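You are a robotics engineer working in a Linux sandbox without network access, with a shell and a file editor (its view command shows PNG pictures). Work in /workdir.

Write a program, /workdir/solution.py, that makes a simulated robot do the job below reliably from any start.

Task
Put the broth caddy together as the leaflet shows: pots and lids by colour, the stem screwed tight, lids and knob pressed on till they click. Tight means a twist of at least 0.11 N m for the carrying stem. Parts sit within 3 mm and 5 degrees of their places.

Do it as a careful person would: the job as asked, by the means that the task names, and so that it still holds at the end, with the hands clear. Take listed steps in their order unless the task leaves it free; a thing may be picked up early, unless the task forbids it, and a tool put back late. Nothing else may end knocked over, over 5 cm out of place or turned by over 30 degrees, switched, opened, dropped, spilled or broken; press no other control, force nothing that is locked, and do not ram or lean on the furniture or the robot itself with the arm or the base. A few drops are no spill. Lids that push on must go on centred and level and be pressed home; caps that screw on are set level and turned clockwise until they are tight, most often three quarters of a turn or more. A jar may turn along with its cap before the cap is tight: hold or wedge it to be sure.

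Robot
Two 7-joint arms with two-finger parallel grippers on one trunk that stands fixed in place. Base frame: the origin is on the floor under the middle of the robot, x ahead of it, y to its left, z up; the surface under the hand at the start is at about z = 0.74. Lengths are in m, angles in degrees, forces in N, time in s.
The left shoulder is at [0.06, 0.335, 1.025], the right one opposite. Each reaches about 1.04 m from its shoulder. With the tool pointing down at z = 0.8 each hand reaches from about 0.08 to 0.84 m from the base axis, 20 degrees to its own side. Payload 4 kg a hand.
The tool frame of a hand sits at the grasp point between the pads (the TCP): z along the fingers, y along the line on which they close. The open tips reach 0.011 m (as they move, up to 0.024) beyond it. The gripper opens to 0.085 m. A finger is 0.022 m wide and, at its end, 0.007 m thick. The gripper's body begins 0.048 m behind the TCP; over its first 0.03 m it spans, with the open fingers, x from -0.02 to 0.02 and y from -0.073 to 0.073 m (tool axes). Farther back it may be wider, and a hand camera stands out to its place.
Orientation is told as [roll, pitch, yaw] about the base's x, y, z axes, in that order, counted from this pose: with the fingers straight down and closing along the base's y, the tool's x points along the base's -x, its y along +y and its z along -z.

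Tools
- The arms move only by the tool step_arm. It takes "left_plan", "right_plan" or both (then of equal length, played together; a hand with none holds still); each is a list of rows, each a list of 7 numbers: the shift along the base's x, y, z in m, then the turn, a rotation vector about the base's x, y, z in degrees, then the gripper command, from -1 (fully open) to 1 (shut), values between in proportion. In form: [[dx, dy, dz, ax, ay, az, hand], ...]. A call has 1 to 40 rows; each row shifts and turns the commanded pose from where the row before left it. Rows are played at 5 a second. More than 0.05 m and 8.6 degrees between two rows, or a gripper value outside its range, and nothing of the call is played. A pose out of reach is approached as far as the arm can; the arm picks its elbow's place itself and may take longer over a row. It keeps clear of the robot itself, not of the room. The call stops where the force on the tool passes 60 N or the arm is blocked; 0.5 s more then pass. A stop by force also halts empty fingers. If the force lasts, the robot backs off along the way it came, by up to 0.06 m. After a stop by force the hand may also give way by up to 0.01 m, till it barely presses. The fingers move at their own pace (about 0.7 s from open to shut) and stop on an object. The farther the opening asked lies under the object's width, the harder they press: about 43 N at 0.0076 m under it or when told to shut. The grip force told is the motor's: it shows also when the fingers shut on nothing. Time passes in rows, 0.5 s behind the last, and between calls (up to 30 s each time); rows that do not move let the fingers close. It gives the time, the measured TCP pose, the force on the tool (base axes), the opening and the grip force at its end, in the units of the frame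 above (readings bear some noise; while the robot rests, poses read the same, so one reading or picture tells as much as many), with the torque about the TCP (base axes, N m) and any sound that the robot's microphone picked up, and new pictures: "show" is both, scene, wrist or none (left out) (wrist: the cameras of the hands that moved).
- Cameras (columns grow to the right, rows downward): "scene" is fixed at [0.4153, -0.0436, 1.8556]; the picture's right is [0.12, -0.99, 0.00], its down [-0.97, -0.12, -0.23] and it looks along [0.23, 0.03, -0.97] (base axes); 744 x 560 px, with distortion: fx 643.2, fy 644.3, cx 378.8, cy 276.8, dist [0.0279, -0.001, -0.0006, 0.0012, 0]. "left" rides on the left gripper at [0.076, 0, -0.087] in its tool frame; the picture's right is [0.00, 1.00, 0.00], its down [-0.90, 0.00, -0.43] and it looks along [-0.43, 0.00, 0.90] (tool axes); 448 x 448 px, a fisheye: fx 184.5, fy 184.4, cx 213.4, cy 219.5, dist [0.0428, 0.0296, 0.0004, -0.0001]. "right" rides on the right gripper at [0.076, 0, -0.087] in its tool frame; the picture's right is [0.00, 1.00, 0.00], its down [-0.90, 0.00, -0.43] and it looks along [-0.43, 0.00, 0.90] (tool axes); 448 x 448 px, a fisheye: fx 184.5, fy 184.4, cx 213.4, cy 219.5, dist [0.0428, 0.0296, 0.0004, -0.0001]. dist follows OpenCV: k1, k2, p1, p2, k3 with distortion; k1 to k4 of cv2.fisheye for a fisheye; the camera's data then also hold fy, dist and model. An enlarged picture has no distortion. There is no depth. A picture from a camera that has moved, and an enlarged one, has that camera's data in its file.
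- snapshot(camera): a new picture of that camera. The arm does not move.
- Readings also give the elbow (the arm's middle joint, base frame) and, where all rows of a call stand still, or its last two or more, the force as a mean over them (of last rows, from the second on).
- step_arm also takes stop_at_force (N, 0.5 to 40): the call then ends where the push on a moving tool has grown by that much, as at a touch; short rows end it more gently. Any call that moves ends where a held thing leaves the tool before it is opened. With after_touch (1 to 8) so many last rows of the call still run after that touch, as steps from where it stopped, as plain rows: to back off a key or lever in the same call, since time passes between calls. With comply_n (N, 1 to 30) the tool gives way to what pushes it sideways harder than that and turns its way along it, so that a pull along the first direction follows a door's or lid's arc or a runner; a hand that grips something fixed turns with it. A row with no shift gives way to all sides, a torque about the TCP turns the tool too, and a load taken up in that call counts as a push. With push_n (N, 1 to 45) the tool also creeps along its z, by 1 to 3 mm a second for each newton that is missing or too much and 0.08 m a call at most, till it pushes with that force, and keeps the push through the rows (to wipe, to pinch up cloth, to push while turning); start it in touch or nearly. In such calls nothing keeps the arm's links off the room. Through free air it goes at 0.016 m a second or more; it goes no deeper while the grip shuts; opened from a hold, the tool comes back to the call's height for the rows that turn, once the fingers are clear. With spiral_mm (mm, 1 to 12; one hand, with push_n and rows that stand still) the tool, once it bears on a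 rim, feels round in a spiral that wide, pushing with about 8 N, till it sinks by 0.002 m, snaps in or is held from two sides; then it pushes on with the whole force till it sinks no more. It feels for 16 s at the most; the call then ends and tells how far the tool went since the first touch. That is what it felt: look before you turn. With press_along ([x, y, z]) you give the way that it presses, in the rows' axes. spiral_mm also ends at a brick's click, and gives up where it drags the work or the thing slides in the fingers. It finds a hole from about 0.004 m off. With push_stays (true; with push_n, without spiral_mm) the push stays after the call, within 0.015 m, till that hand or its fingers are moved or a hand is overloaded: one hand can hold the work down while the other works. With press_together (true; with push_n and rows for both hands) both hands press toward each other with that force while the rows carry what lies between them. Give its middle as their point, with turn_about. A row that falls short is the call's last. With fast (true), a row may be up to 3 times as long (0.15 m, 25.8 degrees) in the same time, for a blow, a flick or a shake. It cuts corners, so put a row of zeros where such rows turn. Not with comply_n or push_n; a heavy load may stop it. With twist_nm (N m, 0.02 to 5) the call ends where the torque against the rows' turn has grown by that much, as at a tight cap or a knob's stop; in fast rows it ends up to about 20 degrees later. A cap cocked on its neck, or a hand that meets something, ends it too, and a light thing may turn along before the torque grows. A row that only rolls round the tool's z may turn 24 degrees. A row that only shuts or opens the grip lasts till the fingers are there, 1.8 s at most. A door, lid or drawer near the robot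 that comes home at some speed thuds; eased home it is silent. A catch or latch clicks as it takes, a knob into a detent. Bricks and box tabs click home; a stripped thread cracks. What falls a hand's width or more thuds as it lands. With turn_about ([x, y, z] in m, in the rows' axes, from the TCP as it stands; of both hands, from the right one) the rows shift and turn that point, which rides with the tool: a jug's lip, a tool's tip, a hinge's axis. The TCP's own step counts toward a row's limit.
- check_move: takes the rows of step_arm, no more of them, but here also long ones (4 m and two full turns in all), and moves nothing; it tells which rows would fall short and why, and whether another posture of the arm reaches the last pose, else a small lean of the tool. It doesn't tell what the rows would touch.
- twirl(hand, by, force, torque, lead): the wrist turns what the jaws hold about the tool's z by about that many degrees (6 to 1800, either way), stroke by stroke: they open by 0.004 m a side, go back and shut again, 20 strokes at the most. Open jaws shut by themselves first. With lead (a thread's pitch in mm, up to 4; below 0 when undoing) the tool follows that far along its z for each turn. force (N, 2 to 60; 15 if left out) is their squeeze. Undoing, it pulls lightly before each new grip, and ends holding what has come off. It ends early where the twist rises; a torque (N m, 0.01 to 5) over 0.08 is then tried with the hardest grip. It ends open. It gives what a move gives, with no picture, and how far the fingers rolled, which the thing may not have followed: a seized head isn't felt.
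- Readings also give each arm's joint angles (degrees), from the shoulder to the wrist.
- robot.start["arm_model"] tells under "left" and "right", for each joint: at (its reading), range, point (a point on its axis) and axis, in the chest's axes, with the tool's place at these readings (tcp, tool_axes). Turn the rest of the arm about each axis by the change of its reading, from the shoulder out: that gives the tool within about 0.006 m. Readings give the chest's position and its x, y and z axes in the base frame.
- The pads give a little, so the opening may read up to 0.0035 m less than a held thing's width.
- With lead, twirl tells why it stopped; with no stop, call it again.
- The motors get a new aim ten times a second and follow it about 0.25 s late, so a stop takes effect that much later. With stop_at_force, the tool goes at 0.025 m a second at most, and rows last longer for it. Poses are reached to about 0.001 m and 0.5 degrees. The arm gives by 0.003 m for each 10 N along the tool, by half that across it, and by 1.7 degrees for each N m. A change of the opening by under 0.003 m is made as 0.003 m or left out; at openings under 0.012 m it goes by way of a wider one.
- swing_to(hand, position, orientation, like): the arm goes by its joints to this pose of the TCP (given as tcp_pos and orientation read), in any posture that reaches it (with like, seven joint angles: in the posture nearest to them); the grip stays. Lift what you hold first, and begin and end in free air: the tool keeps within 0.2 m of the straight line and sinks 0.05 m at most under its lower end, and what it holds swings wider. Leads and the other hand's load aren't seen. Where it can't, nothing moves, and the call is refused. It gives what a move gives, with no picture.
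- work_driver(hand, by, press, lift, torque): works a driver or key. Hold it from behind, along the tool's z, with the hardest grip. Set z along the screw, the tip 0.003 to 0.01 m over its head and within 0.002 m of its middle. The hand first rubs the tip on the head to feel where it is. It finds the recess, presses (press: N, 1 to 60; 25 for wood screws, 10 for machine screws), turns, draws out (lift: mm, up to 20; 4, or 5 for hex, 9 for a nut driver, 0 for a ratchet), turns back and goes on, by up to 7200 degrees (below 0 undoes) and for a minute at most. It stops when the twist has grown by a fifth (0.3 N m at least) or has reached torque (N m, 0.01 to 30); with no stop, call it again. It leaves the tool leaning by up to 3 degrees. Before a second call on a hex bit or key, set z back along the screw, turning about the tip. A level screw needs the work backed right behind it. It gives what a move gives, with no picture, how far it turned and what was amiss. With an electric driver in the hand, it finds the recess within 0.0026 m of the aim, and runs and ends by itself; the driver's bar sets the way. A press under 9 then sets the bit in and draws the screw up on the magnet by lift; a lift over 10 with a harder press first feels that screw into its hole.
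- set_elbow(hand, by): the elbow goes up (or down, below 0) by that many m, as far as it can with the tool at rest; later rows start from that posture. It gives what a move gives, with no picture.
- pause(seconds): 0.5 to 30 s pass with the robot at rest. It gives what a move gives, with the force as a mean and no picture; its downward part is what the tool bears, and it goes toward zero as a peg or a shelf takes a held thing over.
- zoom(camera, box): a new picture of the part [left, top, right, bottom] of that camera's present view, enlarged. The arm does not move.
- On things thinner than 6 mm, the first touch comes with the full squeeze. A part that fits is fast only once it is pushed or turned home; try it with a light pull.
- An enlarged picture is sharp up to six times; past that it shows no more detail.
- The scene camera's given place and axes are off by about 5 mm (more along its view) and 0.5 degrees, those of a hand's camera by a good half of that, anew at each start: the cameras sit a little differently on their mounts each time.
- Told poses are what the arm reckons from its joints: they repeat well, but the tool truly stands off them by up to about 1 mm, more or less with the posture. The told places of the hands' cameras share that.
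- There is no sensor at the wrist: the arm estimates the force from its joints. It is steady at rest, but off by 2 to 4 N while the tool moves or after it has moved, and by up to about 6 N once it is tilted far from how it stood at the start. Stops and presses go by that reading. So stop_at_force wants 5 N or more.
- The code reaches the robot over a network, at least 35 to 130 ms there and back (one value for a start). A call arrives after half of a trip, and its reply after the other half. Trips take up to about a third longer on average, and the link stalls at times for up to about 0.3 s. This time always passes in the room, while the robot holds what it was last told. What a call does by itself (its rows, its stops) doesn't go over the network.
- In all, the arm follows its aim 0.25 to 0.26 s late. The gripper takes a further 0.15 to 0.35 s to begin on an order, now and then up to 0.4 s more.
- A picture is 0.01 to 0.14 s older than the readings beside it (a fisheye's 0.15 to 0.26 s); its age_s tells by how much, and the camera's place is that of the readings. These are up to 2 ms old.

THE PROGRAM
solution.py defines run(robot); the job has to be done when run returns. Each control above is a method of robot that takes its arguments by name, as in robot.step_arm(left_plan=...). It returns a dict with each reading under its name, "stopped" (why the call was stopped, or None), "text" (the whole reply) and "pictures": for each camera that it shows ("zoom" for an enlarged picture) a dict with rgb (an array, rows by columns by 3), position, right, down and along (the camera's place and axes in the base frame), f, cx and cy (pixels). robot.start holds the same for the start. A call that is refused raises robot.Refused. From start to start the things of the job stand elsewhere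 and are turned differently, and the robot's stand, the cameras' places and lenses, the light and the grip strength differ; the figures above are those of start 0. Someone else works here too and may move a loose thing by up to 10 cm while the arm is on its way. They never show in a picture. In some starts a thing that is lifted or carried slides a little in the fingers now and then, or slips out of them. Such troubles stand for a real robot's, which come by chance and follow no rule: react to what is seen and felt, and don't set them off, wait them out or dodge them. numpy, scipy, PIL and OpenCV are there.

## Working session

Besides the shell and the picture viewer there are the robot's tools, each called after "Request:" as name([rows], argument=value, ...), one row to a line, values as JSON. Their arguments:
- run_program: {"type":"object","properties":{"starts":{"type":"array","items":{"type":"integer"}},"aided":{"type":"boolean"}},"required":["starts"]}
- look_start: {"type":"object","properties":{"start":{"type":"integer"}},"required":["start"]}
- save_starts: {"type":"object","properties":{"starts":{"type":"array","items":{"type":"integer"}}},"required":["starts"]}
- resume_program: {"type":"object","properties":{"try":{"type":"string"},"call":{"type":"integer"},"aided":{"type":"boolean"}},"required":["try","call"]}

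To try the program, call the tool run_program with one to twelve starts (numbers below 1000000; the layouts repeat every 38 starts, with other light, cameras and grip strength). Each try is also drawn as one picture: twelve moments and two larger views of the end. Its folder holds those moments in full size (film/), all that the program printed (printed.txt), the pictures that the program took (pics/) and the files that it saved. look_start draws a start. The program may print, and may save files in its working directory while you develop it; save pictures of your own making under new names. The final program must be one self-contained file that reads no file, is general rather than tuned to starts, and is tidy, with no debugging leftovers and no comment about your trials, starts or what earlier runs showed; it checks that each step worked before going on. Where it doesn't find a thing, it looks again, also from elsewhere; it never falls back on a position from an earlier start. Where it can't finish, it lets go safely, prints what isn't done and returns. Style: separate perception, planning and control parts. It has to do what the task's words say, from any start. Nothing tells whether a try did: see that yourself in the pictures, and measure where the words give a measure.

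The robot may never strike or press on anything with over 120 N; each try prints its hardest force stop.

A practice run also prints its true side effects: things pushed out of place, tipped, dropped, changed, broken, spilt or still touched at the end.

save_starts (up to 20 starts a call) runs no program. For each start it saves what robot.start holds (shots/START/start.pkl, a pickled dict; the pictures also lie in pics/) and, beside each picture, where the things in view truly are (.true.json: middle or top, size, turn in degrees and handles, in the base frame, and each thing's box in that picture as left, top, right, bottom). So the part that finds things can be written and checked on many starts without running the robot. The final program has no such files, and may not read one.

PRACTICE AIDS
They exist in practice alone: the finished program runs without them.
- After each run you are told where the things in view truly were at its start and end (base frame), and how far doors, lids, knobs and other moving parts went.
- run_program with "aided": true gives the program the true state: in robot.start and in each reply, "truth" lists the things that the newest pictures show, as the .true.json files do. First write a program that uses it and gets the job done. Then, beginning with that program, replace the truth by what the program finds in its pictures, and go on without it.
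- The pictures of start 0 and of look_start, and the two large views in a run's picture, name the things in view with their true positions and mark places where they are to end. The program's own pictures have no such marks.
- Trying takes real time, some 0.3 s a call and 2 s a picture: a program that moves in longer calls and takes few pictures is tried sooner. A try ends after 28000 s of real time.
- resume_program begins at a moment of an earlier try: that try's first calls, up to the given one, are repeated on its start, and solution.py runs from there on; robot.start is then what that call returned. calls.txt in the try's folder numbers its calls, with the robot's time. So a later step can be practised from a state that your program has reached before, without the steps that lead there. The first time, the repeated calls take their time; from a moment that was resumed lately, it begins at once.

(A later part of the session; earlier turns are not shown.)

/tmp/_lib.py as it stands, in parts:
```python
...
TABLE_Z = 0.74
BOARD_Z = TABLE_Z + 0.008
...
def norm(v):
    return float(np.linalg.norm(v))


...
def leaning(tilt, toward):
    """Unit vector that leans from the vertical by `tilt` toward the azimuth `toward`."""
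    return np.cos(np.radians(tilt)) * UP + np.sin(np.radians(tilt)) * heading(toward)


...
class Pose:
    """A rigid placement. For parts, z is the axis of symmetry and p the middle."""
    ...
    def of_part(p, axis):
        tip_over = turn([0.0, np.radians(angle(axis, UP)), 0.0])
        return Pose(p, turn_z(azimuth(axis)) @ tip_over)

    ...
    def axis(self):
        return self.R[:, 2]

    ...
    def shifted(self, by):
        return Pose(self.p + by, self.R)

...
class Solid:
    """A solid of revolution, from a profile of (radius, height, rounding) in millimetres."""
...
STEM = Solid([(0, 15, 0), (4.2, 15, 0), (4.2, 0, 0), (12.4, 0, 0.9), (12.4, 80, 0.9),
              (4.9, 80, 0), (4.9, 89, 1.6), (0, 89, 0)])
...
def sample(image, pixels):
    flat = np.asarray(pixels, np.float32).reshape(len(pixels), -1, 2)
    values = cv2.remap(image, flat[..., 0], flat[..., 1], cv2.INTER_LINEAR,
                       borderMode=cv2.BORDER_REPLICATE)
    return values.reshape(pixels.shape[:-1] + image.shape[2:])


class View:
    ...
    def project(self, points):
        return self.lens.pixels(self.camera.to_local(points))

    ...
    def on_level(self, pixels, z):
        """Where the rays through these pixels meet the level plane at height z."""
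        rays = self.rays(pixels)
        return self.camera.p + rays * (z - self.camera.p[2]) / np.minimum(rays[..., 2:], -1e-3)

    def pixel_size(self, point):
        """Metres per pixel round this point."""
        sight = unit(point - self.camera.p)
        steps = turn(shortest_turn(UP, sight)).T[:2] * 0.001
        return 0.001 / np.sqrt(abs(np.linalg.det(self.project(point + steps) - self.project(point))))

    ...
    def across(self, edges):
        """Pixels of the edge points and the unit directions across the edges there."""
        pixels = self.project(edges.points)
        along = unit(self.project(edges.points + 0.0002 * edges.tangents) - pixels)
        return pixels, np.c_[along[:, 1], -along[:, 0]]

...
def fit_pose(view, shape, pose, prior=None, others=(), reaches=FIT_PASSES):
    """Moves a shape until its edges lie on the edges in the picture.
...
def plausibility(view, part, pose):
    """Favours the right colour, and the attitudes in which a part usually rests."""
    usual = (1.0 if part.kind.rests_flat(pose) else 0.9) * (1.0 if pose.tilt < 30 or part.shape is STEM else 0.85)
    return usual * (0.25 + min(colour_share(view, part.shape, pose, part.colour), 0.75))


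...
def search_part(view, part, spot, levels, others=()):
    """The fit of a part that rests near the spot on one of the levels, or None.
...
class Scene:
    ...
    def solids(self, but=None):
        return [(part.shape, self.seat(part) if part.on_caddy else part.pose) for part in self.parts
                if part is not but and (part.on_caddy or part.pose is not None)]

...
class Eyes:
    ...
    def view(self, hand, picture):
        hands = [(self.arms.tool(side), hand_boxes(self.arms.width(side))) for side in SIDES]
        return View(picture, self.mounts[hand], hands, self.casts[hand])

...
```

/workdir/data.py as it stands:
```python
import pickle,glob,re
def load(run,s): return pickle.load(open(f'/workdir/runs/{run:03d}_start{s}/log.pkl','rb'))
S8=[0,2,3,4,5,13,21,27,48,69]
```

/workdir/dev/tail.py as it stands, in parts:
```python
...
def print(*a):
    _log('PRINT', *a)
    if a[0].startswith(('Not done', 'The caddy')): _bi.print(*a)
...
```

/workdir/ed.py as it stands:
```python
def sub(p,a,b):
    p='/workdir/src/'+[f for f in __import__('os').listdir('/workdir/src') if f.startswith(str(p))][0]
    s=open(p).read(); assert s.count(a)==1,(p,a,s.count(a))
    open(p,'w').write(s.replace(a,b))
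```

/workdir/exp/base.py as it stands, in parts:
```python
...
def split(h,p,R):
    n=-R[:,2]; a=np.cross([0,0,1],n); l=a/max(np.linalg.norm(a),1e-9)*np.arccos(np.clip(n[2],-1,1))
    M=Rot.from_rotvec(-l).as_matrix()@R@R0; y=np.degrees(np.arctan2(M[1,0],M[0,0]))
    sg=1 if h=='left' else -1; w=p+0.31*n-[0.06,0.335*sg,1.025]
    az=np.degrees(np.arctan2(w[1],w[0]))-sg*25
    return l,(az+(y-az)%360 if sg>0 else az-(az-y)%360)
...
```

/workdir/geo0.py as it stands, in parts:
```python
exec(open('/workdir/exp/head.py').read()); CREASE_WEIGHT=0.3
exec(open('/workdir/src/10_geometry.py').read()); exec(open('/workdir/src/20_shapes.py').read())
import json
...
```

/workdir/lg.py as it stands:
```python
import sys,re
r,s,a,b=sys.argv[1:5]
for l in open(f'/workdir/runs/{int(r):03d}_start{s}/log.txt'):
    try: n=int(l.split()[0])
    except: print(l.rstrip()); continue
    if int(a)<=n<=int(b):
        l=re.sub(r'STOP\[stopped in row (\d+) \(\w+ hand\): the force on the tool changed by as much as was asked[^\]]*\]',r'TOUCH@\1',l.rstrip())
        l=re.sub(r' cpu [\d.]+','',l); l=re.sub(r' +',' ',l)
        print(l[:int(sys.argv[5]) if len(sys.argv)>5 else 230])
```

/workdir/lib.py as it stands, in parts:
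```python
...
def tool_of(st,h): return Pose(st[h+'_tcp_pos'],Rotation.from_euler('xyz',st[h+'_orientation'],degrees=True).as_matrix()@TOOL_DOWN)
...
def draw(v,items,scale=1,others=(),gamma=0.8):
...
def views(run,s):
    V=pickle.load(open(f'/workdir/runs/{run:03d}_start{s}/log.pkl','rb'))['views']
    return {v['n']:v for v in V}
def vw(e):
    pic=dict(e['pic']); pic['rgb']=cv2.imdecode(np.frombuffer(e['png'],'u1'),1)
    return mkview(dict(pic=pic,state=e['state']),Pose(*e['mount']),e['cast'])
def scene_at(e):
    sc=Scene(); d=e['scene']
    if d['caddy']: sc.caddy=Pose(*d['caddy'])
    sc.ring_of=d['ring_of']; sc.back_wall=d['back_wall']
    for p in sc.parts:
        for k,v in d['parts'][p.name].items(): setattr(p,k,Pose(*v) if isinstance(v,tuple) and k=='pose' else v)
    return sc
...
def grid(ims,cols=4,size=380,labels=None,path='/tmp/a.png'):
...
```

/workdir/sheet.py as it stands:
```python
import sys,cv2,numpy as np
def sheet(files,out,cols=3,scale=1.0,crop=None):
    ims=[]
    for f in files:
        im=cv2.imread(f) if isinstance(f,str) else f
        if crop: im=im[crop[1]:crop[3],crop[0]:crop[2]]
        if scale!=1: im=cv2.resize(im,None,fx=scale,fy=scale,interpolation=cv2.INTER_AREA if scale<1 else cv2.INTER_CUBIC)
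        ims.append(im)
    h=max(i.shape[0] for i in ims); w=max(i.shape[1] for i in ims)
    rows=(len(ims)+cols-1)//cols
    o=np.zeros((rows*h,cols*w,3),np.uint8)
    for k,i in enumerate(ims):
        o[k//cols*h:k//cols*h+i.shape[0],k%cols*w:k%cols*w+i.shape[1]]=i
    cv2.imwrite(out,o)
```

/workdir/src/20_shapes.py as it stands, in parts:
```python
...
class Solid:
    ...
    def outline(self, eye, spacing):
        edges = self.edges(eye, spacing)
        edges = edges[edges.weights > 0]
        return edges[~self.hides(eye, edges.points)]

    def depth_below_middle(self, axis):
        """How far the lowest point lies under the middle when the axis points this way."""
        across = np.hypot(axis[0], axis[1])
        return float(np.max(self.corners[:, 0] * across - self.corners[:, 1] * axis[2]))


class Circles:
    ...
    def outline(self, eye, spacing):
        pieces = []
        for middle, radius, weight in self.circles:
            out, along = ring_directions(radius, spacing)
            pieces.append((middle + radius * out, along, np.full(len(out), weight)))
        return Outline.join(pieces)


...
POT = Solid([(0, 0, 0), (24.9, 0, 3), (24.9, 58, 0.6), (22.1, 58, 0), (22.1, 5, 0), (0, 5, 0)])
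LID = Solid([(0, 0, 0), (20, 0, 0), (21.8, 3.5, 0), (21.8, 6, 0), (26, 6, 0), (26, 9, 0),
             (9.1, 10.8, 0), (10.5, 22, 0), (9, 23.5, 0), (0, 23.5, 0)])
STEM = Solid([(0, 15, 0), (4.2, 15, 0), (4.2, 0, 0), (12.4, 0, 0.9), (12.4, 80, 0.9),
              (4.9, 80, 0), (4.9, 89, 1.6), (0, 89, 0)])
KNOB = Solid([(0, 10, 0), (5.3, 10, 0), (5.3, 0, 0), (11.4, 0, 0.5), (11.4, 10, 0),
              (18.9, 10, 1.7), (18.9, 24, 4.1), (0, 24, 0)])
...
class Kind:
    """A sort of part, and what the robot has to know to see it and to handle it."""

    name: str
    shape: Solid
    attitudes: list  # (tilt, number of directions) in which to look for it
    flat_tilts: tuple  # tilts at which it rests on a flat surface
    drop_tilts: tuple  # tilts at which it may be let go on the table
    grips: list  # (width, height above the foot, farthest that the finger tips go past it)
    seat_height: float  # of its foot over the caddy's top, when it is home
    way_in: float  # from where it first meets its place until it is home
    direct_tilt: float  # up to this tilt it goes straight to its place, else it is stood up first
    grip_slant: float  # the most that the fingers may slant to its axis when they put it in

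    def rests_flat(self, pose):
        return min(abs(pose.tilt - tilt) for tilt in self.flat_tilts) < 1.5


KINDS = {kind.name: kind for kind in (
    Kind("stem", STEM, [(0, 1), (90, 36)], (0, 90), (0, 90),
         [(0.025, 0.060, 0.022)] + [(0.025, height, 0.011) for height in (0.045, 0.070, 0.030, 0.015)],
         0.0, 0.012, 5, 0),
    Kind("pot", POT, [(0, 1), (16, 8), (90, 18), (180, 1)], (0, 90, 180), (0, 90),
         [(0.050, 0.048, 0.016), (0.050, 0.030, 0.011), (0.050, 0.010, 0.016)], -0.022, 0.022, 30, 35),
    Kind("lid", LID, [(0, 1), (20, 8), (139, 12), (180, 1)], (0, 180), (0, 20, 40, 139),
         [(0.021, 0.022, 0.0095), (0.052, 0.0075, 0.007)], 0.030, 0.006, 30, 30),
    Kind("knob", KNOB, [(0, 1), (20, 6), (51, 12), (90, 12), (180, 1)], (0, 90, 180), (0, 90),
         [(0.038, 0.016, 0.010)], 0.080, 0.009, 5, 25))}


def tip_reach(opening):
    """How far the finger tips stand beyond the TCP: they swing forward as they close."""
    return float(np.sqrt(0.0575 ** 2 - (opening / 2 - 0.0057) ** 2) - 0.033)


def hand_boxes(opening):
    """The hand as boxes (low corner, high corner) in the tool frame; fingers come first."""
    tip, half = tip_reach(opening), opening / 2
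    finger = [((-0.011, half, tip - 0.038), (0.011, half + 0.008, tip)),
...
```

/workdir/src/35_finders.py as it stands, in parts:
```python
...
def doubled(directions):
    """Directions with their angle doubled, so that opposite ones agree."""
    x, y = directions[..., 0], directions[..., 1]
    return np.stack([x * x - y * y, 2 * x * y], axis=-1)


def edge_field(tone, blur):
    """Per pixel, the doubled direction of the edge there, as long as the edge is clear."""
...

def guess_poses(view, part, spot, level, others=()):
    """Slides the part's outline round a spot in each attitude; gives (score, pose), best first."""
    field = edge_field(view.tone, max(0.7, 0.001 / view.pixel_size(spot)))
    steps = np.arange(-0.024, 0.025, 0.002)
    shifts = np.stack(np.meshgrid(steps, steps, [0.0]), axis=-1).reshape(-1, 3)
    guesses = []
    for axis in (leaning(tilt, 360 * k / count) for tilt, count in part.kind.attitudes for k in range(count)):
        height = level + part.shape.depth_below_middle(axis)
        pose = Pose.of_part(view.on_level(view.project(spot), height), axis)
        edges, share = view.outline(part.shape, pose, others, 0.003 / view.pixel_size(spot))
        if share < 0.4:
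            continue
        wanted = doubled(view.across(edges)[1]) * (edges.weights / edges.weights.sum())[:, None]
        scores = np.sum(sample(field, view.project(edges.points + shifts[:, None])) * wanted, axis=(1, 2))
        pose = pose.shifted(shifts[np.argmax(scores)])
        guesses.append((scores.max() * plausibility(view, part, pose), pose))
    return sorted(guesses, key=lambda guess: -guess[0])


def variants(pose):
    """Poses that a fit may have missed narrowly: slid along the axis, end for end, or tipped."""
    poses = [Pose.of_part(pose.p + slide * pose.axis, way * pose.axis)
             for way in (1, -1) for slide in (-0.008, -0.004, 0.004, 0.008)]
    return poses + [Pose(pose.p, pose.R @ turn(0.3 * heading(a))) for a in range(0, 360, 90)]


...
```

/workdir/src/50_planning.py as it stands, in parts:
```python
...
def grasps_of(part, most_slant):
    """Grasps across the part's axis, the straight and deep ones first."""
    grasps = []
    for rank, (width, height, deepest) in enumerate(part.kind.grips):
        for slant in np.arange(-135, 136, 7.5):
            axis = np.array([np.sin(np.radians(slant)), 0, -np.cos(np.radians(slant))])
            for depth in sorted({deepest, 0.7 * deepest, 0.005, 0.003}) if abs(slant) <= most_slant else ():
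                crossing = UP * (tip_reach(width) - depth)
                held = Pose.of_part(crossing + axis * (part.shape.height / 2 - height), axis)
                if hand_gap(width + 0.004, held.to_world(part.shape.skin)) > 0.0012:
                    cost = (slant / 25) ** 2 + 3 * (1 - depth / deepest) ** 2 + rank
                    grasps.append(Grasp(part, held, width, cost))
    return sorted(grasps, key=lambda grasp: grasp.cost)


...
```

```bash
cd /workdir && for a in "9 129 137" "9 194 201" "9 382 390" "14 209 216" "14 313 321" "18 45 53"; do set -- $a; echo "--- $a"; python lg.py 12 $1 $2 $3 200 | grep -E "step_|track_part|PRINT" ; done
```

```text
--- 9 129 137
 129 354.9 .step_ L 7r {'stop_at_force': 12} -> [0.6502 0.3206 0.7972] [4.0, 5.4, 106.3] F[0.0, -0.7, 0.3] w0.0664
 130 356.6 .step_ L 1r -> [0.6502 0.3205 0.7975] [4.0, 5.4, 106.3] F[0.1, -0.6, 0.4] w0.0496
 131 358.4 .step_ L 2r -> [0.651 0.3207 0.8364] [4.0, 5.4, 106.3] F[0.1, -0.4, -0.1] w0.0496
 132 361.1 .step_ L 17r -> [0.6526 0.1042 0.9356] [-2.4, -1.5, 65.7] F[0.4, 0.0, -1.7] w0.0136 STOP[stopped in row 10 (left hand): the held thing left the tool; the commanded pose is now the measured 
 132 361.1 PRINT blue pot: it slipped out of the fingers
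 133 363.5 .step_ L 9r -> [0.6507 0.3154 0.9595] [0.0, 0.1, 89.9] F[-1.5, 0.5, 0.4] w0.0
 135 363.5 < track_part blue pot [0.6801 0.2516 0.7728] tilt 90.0@120 ERR [-1.9 0.6 -0.2] truetilt 90 yaw 30.0 sup 0.99 vis 1.00
 136 369.6 .step_ L 13r -> [0.6458 0.3272 0.8219] [16.3, 51.2, 132.8] F[-1.2, -0.7, -0.3] w0.0664
 137 369.6 < track_part blue pot [0.6795 0.2517 0.7717] tilt 89.9@120 ERR [-2.5 0.7 -1.3] truetilt 90 yaw 30.0 sup 0.91 vis 1.00
--- 9 194 201
 194 465.4 .step_ L 7r {'stop_at_force': 12} -> [0.6649 0.0897 0.801 ] [0.0, 7.5, 111.9] F[0.0, 0.5, 0.6] w0.0664
 195 467.3 .step_ L 1r -> [0.6649 0.0897 0.8013] [0.0, 7.5, 111.9] F[0.0, 0.3, 0.7] w0.0496
 196 469.1 .step_ L 2r -> [0.6638 0.089 0.8394] [0.0, 7.5, 112.0] F[0.0, 0.8, -0.9] w0.0496
 197 471.5 .step_ L 20r -> [0.6316 0.0039 0.9342] [-0.1, 5.2, 147.7] F[-0.1, 0.0, -1.3] w0.0148 STOP[stopped in row 9 (left hand): the held thing left the tool; the commanded pose is now the measured 
 197 471.5 PRINT red pot: it slipped out of the fingers
 198 474.5 .step_ L 11r -> [0.6643 0.0885 0.96 ] [0.1, 0.0, 90.2] F[-0.1, -0.7, -0.8] w0.0
 200 474.5 < track_part red pot [0.5244 0.0462 0.7733] tilt 90.0@176 ERR [-1.6 1.2 0.3] truetilt 91 yaw -94.0 sup 0.90 vis 1.00
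 201 480.2 .step_ L 14r -> [0.4603 0.4405 0.97 ] [0.0, 0.2, 89.7] F[0.0, -0.2, -0.9] w0.0
--- 9 382 390
 382 743.9 .step_ R 7r {'stop_at_force': 12} -> [ 0.7657 -0.4794 0.7775] [-0.1, 7.7, -149.7] F[-1.1, -0.4, 1.5] w0.054
 383 745.8 .step_ R 1r -> [ 0.7658 -0.4794 0.7776] [0.0, 7.7, -149.7] F[-1.1, -0.4, 1.5] w0.0372
 384 747.0 .step_ R 2r -> [ 0.7669 -0.4788 0.8177] [-0.1, 7.7, -150.2] F[-0.1, 0.0, -0.5] w0.0372
 385 749.4 .step_ R 18r -> [ 0.6997 -0.2868 0.9092] [0.2, 7.6, -150.8] F[0.7, 0.3, 0.5] w0.0 STOP[stopped in row 10 (right hand): the held thing left the tool; the commanded pose is now the measured o
 385 749.4 PRINT knob: it slipped out of the fingers
 386 752.3 .step_ R 11r -> [ 0.7678 -0.4782 0.9602] [9.8, -1.9, -90.1] F[0.0, 0.0, 0.4] w0.0
 388 752.3 < track_part knob [ 0.7236 -0.3467 0.7601] tilt 0.0@-159 ERR [-0.4 2.3 0.1] truetilt 0 yaw 152.0 sup 0.89 vis 1.00
 389 757.6 .step_ R 8r -> [ 0.7242 -0.3469 0.8471] [0.1, -0.1, -99.5] F[0.0, -0.8, 2.0] w0.054
 390 757.6 < track_part knob [ 0.7234 -0.3463 0.7602] tilt 0.0@-53 ERR [-0.6 2.7 0.2] truetilt 0 yaw 152.0 sup 0.94 vis 1.00
--- 14 209 216
 209 465.2 .step_ R 7r {'stop_at_force': 12} -> [ 0.4793 -0.3139 0.7889] [0.3, -8.1, -122.2] F[1.0, -0.9, 2.1] w0.0372
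 210 466.8 .step_ R 1r -> [ 0.4793 -0.314 0.7889] [0.3, -8.1, -122.2] F[1.1, -1.2, 2.2] w0.0207
 211 467.8 .step_ R 2r -> [ 0.4791 -0.3127 0.8283] [-0.1, -7.8, -122.1] F[-0.4, -2.5, 0.7] w0.0207
 212 470.4 .step_ R 15r -> [ 0.5179 -0.1132 0.9213] [-0.2, -7.3, -99.0] F[-0.4, -2.8, 0.9] w0.0 STOP[stopped in row 10 (right hand): the held thing left the tool; the commanded pose is now the measure
 212 470.4 PRINT white lid: it slipped out of the fingers
 213 472.8 .step_ R 9r -> [ 0.4784 -0.3154 0.96 ] [0.1, 0.0, -90.1] F[1.1, -1.7, 1.4] w0.0
 215 472.8 < track_part white lid [ 0.4872 -0.1693 0.7513] tilt 0.0@86 ERR [-0.8 0.7 -0.7] truetilt 0 yaw -121.0 sup 0.92 vis 1.00
 216 478.6 .step_ R 9r -> [ 0.4921 -0.1585 0.8503] [-0.2, -7.5, -115.6] F[-0.5, -2.8, 1.3] w0.0369
--- 14 313 321
 313 604.2 .step_ R 7r {'stop_at_force': 12} -> [ 0.4992 -0.4437 0.7884] [-0.3, -7.6, -130.1] F[-1.6, -2.2, 1.5] w0.0369
 314 605.6 .step_ R 1r -> [ 0.4992 -0.4436 0.7886] [0.2, -7.5, -130.2] F[-1.3, -1.7, 1.9] w0.0207
 315 606.6 .step_ R 2r -> [ 0.4996 -0.4435 0.8288] [0.2, -7.6, -129.7] F[-1.9, -3.0, 1.2] w0.0207
 316 608.9 .step_ R 16r -> [ 0.5178 -0.2704 0.9208] [-0.1, -7.4, -119.7] F[1.5, -2.2, 0.1] w0.0 STOP[stopped in row 9 (right hand): the held thing left the tool; the commanded pose is now the measured
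 316 608.9 PRINT red lid: it slipped out of the fingers
 317 611.2 .step_ R 8r -> [ 0.4976 -0.4456 0.9599] [0.1, -0.1, -90.0] F[-1.9, -1.8, -0.2] w0.0
 319 611.2 < track_part red lid [ 0.5178 -0.3142 0.7592] tilt 0.0@164 ERR [-1.2 0.8 -0.8] truetilt 0 yaw -178.0 sup 0.97 vis 1.00
 320 615.3 .step_ R 8r -> [ 0.518 -0.3144 0.8587] [-0.1, 0.1, -90.0] F[-1.7, -2.9, 0.3] w0.0369
 321 615.3 < track_part red lid [ 0.5173 -0.3145 0.7596] tilt 0.0@43 ERR [-1.7 0.5 -0.4] truetilt 0 yaw -178.0 sup 0.91 vis 1.00
--- 18 45 53
 45 92.9 .step_ L 7r {'stop_at_force': 12} -> [0.6794 0.1151 0.7795] [6.1, 14.9, 140.7] F[1.3, -1.4, 0.5] w0.0413
 46 93.9 .step_ L 2r -> [0.6816 0.116 0.7797] [6.1, 14.9, 140.7] F[0.3, -1.8, 1.2] w0.0413
 47 95.2 .step_ L 1r -> [0.6815 0.116 0.7797] [6.1, 14.9, 140.2] F[-1.1, 0.6, 0.6] w0.025
 48 96.4 .step_ L 2r -> [0.681 0.1154 0.8198] [6.2, 14.8, 140.8] F[0.5, -0.9, 0.3] w0.0 STOP[stopped in row 2 (left hand): the held thing left the tool; the commanded pose is now the measured one]
 48 96.4 PRINT stem: it slipped out of the fingers
 49 99.3 .step_ L 12r -> [0.6951 0.1001 0.9602] [-1.8, 0.7, 90.1] F[-0.2, 0.1, 0.0] w0.0
 51 99.3 < track_part stem [0.6329 0.0517 0.7518] tilt 90.0@123 ERR [-1.1 0.7 -5.2] truetilt 84 yaw 4.0 sup 0.72 vis 1.00
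 52 106.5 .step_ L 8r -> [0.6175 0.0886 0.8396] [4.8, 14.7, 123.9] F[-0.9, -0.4, 0.5] w0.0417
 53 106.5 < track_part stem [0.6333 0.0511 0.7544] tilt 90.7@123 ERR [-0.7 0.1 -2.6] truetilt 84 yaw 4.0 sup 0.81 vis 1.00
```

```bash
cd /workdir && cat > t1.py <<'E'
from lib import *
from t_plan import tname
ims=[];lab=[]
for r,s,n in ((12,11,41),(12,11,45),(11,27,44),(12,18,53)):
    e=views(r,s)[n]; v=vw(e); sc=scene_at(e); p=sc.stem; t=e['truth']['carrying stem']
    tool=tool_of(e['state'],e['hand']); H=[(a,b) for a,b in sc.solids(p) if norm((b.p-tool.p)[:2])<.25]
    f=search_part(v,p,np.array(t['centre']),(TABLE_Z,BOARD_Z),H)
    print(s,n,f.pose.p-t['centre'],f.support,f.evidence)
    for z in (.7524,.7564,.7604,.7644):
        c=v.on_level(v.project(f.pose.p),z)
        g=fit_pose(v,STEM,Pose(c,f.pose.R),lambda q:np.r_[(q.p[2]-z)/.0003,q.axis[2]/.002],H)
        print('  ',z,g.pose.p,round(g.support,3),round(g.evidence,1),round(plausibility(v,p,g.pose),2))
        if z in(.7524,.7604): ims.append(draw(v,[(STEM,g.pose)],1,H)); lab.append(f'{s}:{n} z{z}')
grid(ims,4,448,lab)
E
python t1.py
```

```text
11 41 [-0.0026  0.0008 -0.0076] 0.8309478482815668 89.35591903602301
   0.7524 [0.7004 0.2088 0.7524] 0.831 89.4 0.96
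   0.7564 [0.7036 0.2087 0.7564] 0.752 69.6 0.95
   0.7604 [0.7035 0.2097 0.7603] 0.712 59.7 0.94
   0.7644 [0.7033 0.2111 0.7644] 0.635 38.3 0.94
11 45 [ 0.0009  0.0012 -0.0047] 0.8501439067447896 95.23914263458273
   0.7524 [0.659  0.2357 0.7524] 0.685 49.9 1.0
   0.7564 [0.6589 0.2362 0.7564] 0.859 96.1 1.0
   0.7604 [0.6589 0.237  0.7603] 0.767 71.5 1.0
   0.7644 [0.6611 0.2375 0.7644] 0.633 35.9 1.0
27 44 [-0.0014 -0.0015 -0.0033] 0.8808450784411782 118.99780998552973
   0.7524 [0.7162 0.0864 0.7525] 0.71 64.4 1.0
   0.7564 [0.7161 0.0864 0.7564] 0.852 108.4 1.0
   0.7604 [0.7181 0.087  0.7604] 0.69 63.2 1.0
   0.7644 [0.7175 0.0866 0.7644] 0.464 -9.2 1.0
18 53 [-0.0007  0.0001 -0.0026] 0.8099994702538961 88.65984849261432
   0.7524 [0.6335 0.0507 0.7524] 0.786 80.7 1.0
   0.7564 [0.6336 0.0508 0.7563] 0.74 69.0 1.0
   0.7604 [0.6338 0.0506 0.7604] 0.562 18.4 1.0
   0.7644 [0.635  0.0488 0.7644] 0.571 21.9 1.0
```

View /tmp/a.png

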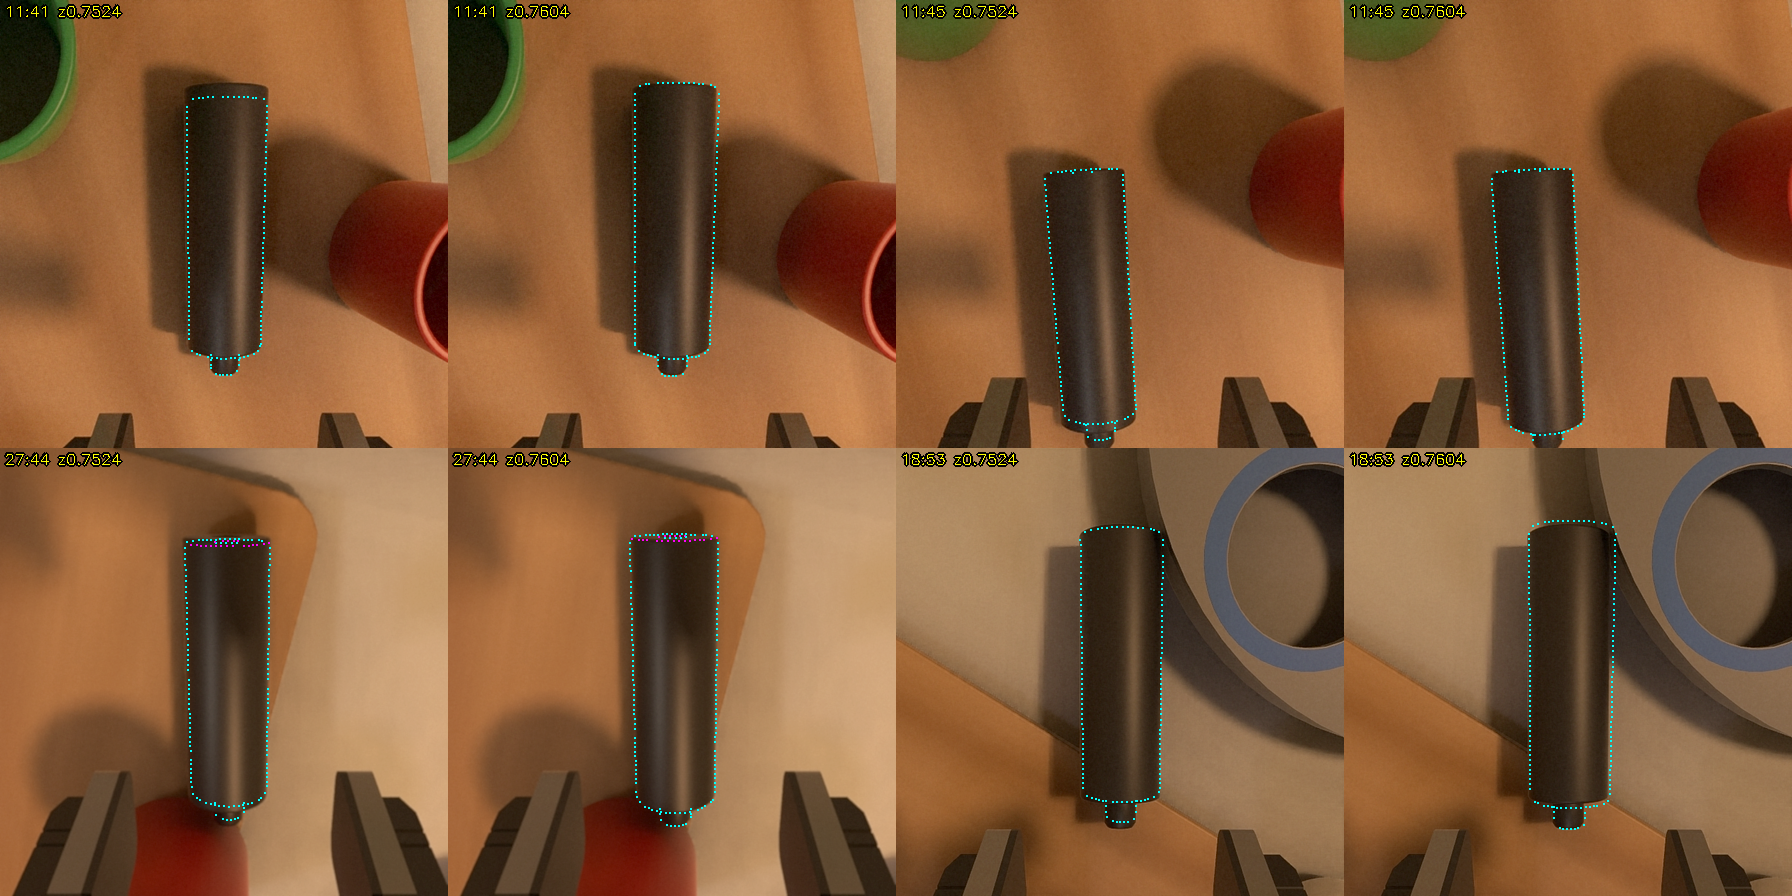

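```bash
cd /workdir && cat > t2.py <<'E'
from lib import *
from t_plan import tname
from multiprocessing import Pool
cv2.setNumThreads(1)
def stem(r,L,tip=9): return Solid([(0,15,0),(4.2,15,0),(4.2,0,0),(r,0,.9),(r,L,.9),(4.9,L,0),(4.9,L+tip,1.6),(0,L+tip,0)])
RS=(11.8,12.0,12.2,12.4); LS=(79,80,81)
SH={(r,L):stem(r,L) for r in RS for L in LS}
def one(d):
    r=int(d.split('/')[-1][:3]); s=int(d.split('start')[1]); out=[]
    V=views(r,s)
    for l in open(d+'/log.txt'):
        if '< track_part stem [' not in l: continue
        n=int(l.split()[0]); e=V[n]; t=e['truth'].get('carrying stem'); 
        import re
        m=re.search(r'stem \[(.*?)\] tilt ([\d.]+)@(-?\d+)',l); p=np.array(m[1].split(),float); ax=leaning(float(m[2]),float(m[3]))
        c=np.array(t['centre'])
        if norm(p-c)>.01 or t['tilt'] not in(0,90): continue
        z={760:.7605,761:.7605,753:.7525,752:.7525,784:.7845,785:.7845}.get(round(c[2]*1000))
        v=vw(e)
        if not z or norm(v.camera.p-c)>.21: continue
        sc=scene_at(e); tool=tool_of(e['state'],e['hand']); H=[(a,b) for a,b in sc.solids(sc.stem) if norm((b.p-tool.p)[:2])<.25]
        p=v.on_level(v.project(p),z); row=[]
        for k,sh in SH.items():
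            g=fit_pose(v,sh,Pose.of_part(p,ax),lambda q:np.r_[(q.p[2]-z)/.0005,(q.axis[2] if t['tilt'] else q.axis[:2])/.005],H)
            row.append(g.support)
        out.append((t['tilt'],row))
    return out
if __name__=='__main__':
    res=sum(Pool(2).map(one,sorted(glob.glob('/workdir/runs/01[12]_start*'))),[])
    for tilt in (90,0):
        A=np.array([r for t,r in res if t==tilt]); print(tilt,len(A)); print(A.mean(0).reshape(len(RS),len(LS)).round(3))
        print(np.bincount(A.argmax(1),minlength=12).reshape(len(RS),len(LS)))
E
time python t2.py
```

```text
90 55
[[0.653 0.699 0.674]
 [0.789 0.84  0.803]
 [0.842 0.886 0.834]
 [0.826 0.851 0.799]]
[[ 1  0  0]
 [ 0 17  1]
 [ 4 16  4]
 [ 4  6  2]]
0 41
[[0.588 0.602 0.628]
 [0.643 0.684 0.743]
 [0.75  0.828 0.849]
 [0.842 0.863 0.855]]
[[ 0  0  0]
 [ 0  0  0]
 [ 2  2  9]
 [ 1 12 15]]
real	0m12.566s
user	0m23.038s
sys	0m0.374s
```

```bash
cd /workdir && sed -i 's/^def stem(r,L,tip=9):.*/def stem(r,R,L=80,tip=9): return Solid([(0,15,0),(4.2,15,0),(4.2,0,0),(R,0,.9),(r,2.5,0),(r,L-2.5,0),(R,L,.9),(4.9,L,0),(4.9,L+tip,1.6),(0,L+tip,0)])/; s/^RS=.*/RS=(12.0,12.1,12.2,12.3); LS=(12.3,12.45,12.6)/' t2.py && time python t2.py
```

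```text
90 55
[[0.863 0.861 0.857]
 [0.892 0.888 0.881]
 [0.887 0.885 0.878]
 [0.867 0.866 0.86 ]]
[[10  2  1]
 [10  2  0]
 [ 9  5  2]
 [ 4  8  2]]
0 41
[[0.742 0.759 0.766]
 [0.795 0.807 0.807]
 [0.838 0.843 0.842]
 [0.863 0.863 0.858]]
[[ 0  0  0]
 [ 0  0  0]
 [ 1  0  0]
 [18 10 12]]
real	0m12.847s
user	0m23.309s
sys	0m0.334s
```

```bash
cd /workdir && cp -r src src_v012 && python - <<'E'
from ed import sub
# ---- shapes
sub(20,'''(12.4, 0, 0.9), (12.4, 80, 0.9),''','''(12.25, 0, 0.9), (12.25, 80, 0.9),''')
sub(20,'''    attitudes: list  # (tilt, number of directions) in which to look for it
''','''    attitudes: list  # (tilt, number of directions) in which it usually lies
''')
sub(20,'''    grips: list  # (width, height above the foot, farthest that the finger tips go past it)
''','''    grips: list  # (width, height above the foot, how far the finger tips may go past it)
''')
sub(20,'''    direct_tilt: float''','''    play: float  # how far above home it may stop before it is pressed or screwed
    direct_tilt: float''')
sub(20,'''    def rests_flat(self, pose):
        return min(abs(pose.tilt - tilt) for tilt in self.flat_tilts) < 1.5
''','''    def rests_flat(self, pose):
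        return min(abs(pose.tilt - tilt) for tilt in self.flat_tilts) < 1.5

    def axes(self, anyhow):
        """The directions to try for its axis: the usual ones, or all."""
        attitudes = list(self.attitudes)
        if anyhow:
            step = 14 if self.shape is STEM else 22
            attitudes += [(tilt, round(360 / step * np.sin(np.radians(tilt))))
                          for tilt in range(step, 175, step)]
        return [leaning(tilt, 360 * k / count) for tilt, count in attitudes for k in range(count)]
''')
s=open('src/20_shapes.py').read()
a=s.index('KINDS = '); b=s.index('def tip_reach')
s=s[:a]+'''KINDS = {kind.name: kind for kind in (
    Kind("stem", STEM, attitudes=[(0, 1), (90, 36)], flat_tilts=(0, 90), drop_tilts=(0, 90),
         grips=[(0.025, 0.060, (0.022, 0.015, 0.005, 0.003))]
         + [(0.025, height, (0.011, 0.0075, 0.005, 0.003)) for height in (0.045, 0.070, 0.030, 0.015)],
         seat_height=0.0, way_in=0.012, play=0.008, direct_tilt=5, grip_slant=0),
    Kind("pot", POT, attitudes=[(0, 1), (16, 8), (90, 18), (180, 1)], flat_tilts=(0, 90, 180),
         drop_tilts=(0, 90),
         grips=[(0.050, 0.048, (0.016, 0.011, 0.005)), (0.050, 0.030, (0.011, 0.0075, 0.005)),
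                (0.050, 0.010, (0.016, 0.011, 0.005))],
         seat_height=-0.022, way_in=0.022, play=0.004, direct_tilt=30, grip_slant=35),
    Kind("lid", LID, attitudes=[(0, 1), (20, 8), (139, 12), (180, 1)], flat_tilts=(0, 180),
         drop_tilts=(0, 20, 40, 139),
         grips=[(0.021, 0.022, (0.0095, 0.007, 0.0055)), (0.052, 0.0075, (0.007, 0.005, 0.004))],
         seat_height=0.030, way_in=0.006, play=0.0035, direct_tilt=30, grip_slant=30),
    Kind("knob", KNOB, attitudes=[(0, 1), (20, 6), (51, 12), (90, 12), (180, 1)], flat_tilts=(0, 90, 180),
         drop_tilts=(0, 90), grips=[(0.038, 0.016, (0.010, 0.007, 0.005))],
         seat_height=0.080, way_in=0.009, play=0.007, direct_tilt=5, grip_slant=25))}


'''+s[b:]
open('src/20_shapes.py','w').write(s)
sub(50,'''    for rank, (width, height, deepest) in enumerate(part.kind.grips):''','''    for rank, (width, height, depths) in enumerate(part.kind.grips):''')
sub(50,'''            for depth in sorted({deepest, 0.7 * deepest, 0.005, 0.003}) if abs(slant) <= most_slant else ():''','''            for depth in depths if abs(slant) <= most_slant else ():''')
sub(50,'''3 * (1 - depth / deepest) ** 2''','''4 * (1 - depth / depths[0]) ** 2''')

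# ---- finders
s=open('src/35_finders.py').read()
a=s.index('def guess_poses'); b=s.index('def variants')
s=s[:a]+'''def guess_poses(view, part, spot, levels, others=()):
    """Slides the part's outline round a spot in each attitude; gives (score, pose), best first."""
    field = edge_field(view.tone, max(0.7, 0.001 / view.pixel_size(spot)))
    steps = np.arange(-0.024, 0.025, 0.002)
    shifts = np.stack(np.meshgrid(steps, steps, [0.0]), axis=-1).reshape(-1, 3)
    guesses = []
    for level, axis in itertools.product(levels, part.kind.axes(part.astray)):
        height = level + part.shape.depth_below_middle(axis)
        pose = Pose.of_part(view.on_level(view.project(spot), height), axis)
        edges, share = view.outline(part.shape, pose, (), 0.003 / view.pixel_size(spot))
        if share < 0.4:
            continue
        wanted = doubled(view.across(edges)[1]) * (edges.weights / edges.weights.sum())[:, None]
        scores = np.sum(sample(field, view.project(edges.points + shifts[:, None])) * wanted, axis=(1, 2))
        pose = pose.shifted(shifts[np.argmax(scores)])
        if not clashes(part.shape, pose, others):
            guesses.append((scores.max() * plausibility(view, part, pose), pose))
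    return sorted(guesses, key=lambda guess: -guess[0])


'''+s[b:]
open('src/35_finders.py','w').write(s)
E
sed -n '/^def variants/,/^def near/p' src/35_finders.py
```

```text
def variants(pose):
    """Poses that a fit may have missed narrowly: slid along the axis, end for end, or tipped."""
    poses = [Pose.of_part(pose.p + slide * pose.axis, way * pose.axis)
             for way in (1, -1) for slide in (-0.008, -0.004, 0.004, 0.008)]
    return poses + [Pose(pose.p, pose.R @ turn(0.3 * heading(a))) for a in range(0, 360, 90)]


def search_part(view, part, spot, levels, others=()):
    """The fit of a part that rests near the spot on one of the levels, or None.

    Where the picture leaves a choice, the part is taken to have stayed as it was last seen.
    """
    def fitted(start, level=np.mean(levels), tilt=None):
        def resting(pose):
            height = (lowest_point(part.shape, pose) - level) / 0.002
            if tilt is None:
                return np.array([height])
            return np.r_[2 * height, (pose.axis[2] if tilt == 90 else pose.axis[:2]) / 0.002]
        return fit_pose(view, part.shape, start, resting, others)

    def merit(fit):
        level = min(abs(lowest_point(part.shape, fit.pose) - level) for level in levels) < 0.0015
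        stayed = any(norm(fit.pose.p - pose.p) < 0.004 and angle(fit.pose.axis, pose.axis) < 8 for pose in known)
        bonus = 1 + 0.08 * (level and part.kind.rests_flat(fit.pose)) + 0.08 * stayed
        return bonus * fit.evidence * plausibility(view, part, fit.pose) * (fit.visible > 0.4)

    known = [part.pose] if part.pose is not None else []
    guesses = known + [pose for _, pose in guess_poses(view, part, spot, np.mean(levels), others)]
    if not guesses:
        return None
    best = max((fitted(pose) for pose in guesses[:33 if part.shape is KNOB else 7]), key=merit)
    best = max([best] + [fitted(pose) for pose in variants(best.pose)], key=merit)
    flat = [fitted(pose, level, tilt) for tilt in part.kind.flat_tilts for level in levels
            for pose in [best.pose] + guesses[:2 + len(known)] if abs(pose.tilt - tilt) < 25]
    best = max([best] + flat, key=merit)
    if part.shape is POT and end_for_end(view, best.pose):
        best = fitted(Pose.of_part(best.pose.p, -best.pose.axis))
    right_colour = colour_share(view, part.shape, best.pose, part.colour) > 0.35
    return best if best.support > SURE_SUPPORT and right_colour and merit(best) > 0 else None


def near(expected, shift, degrees):
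```

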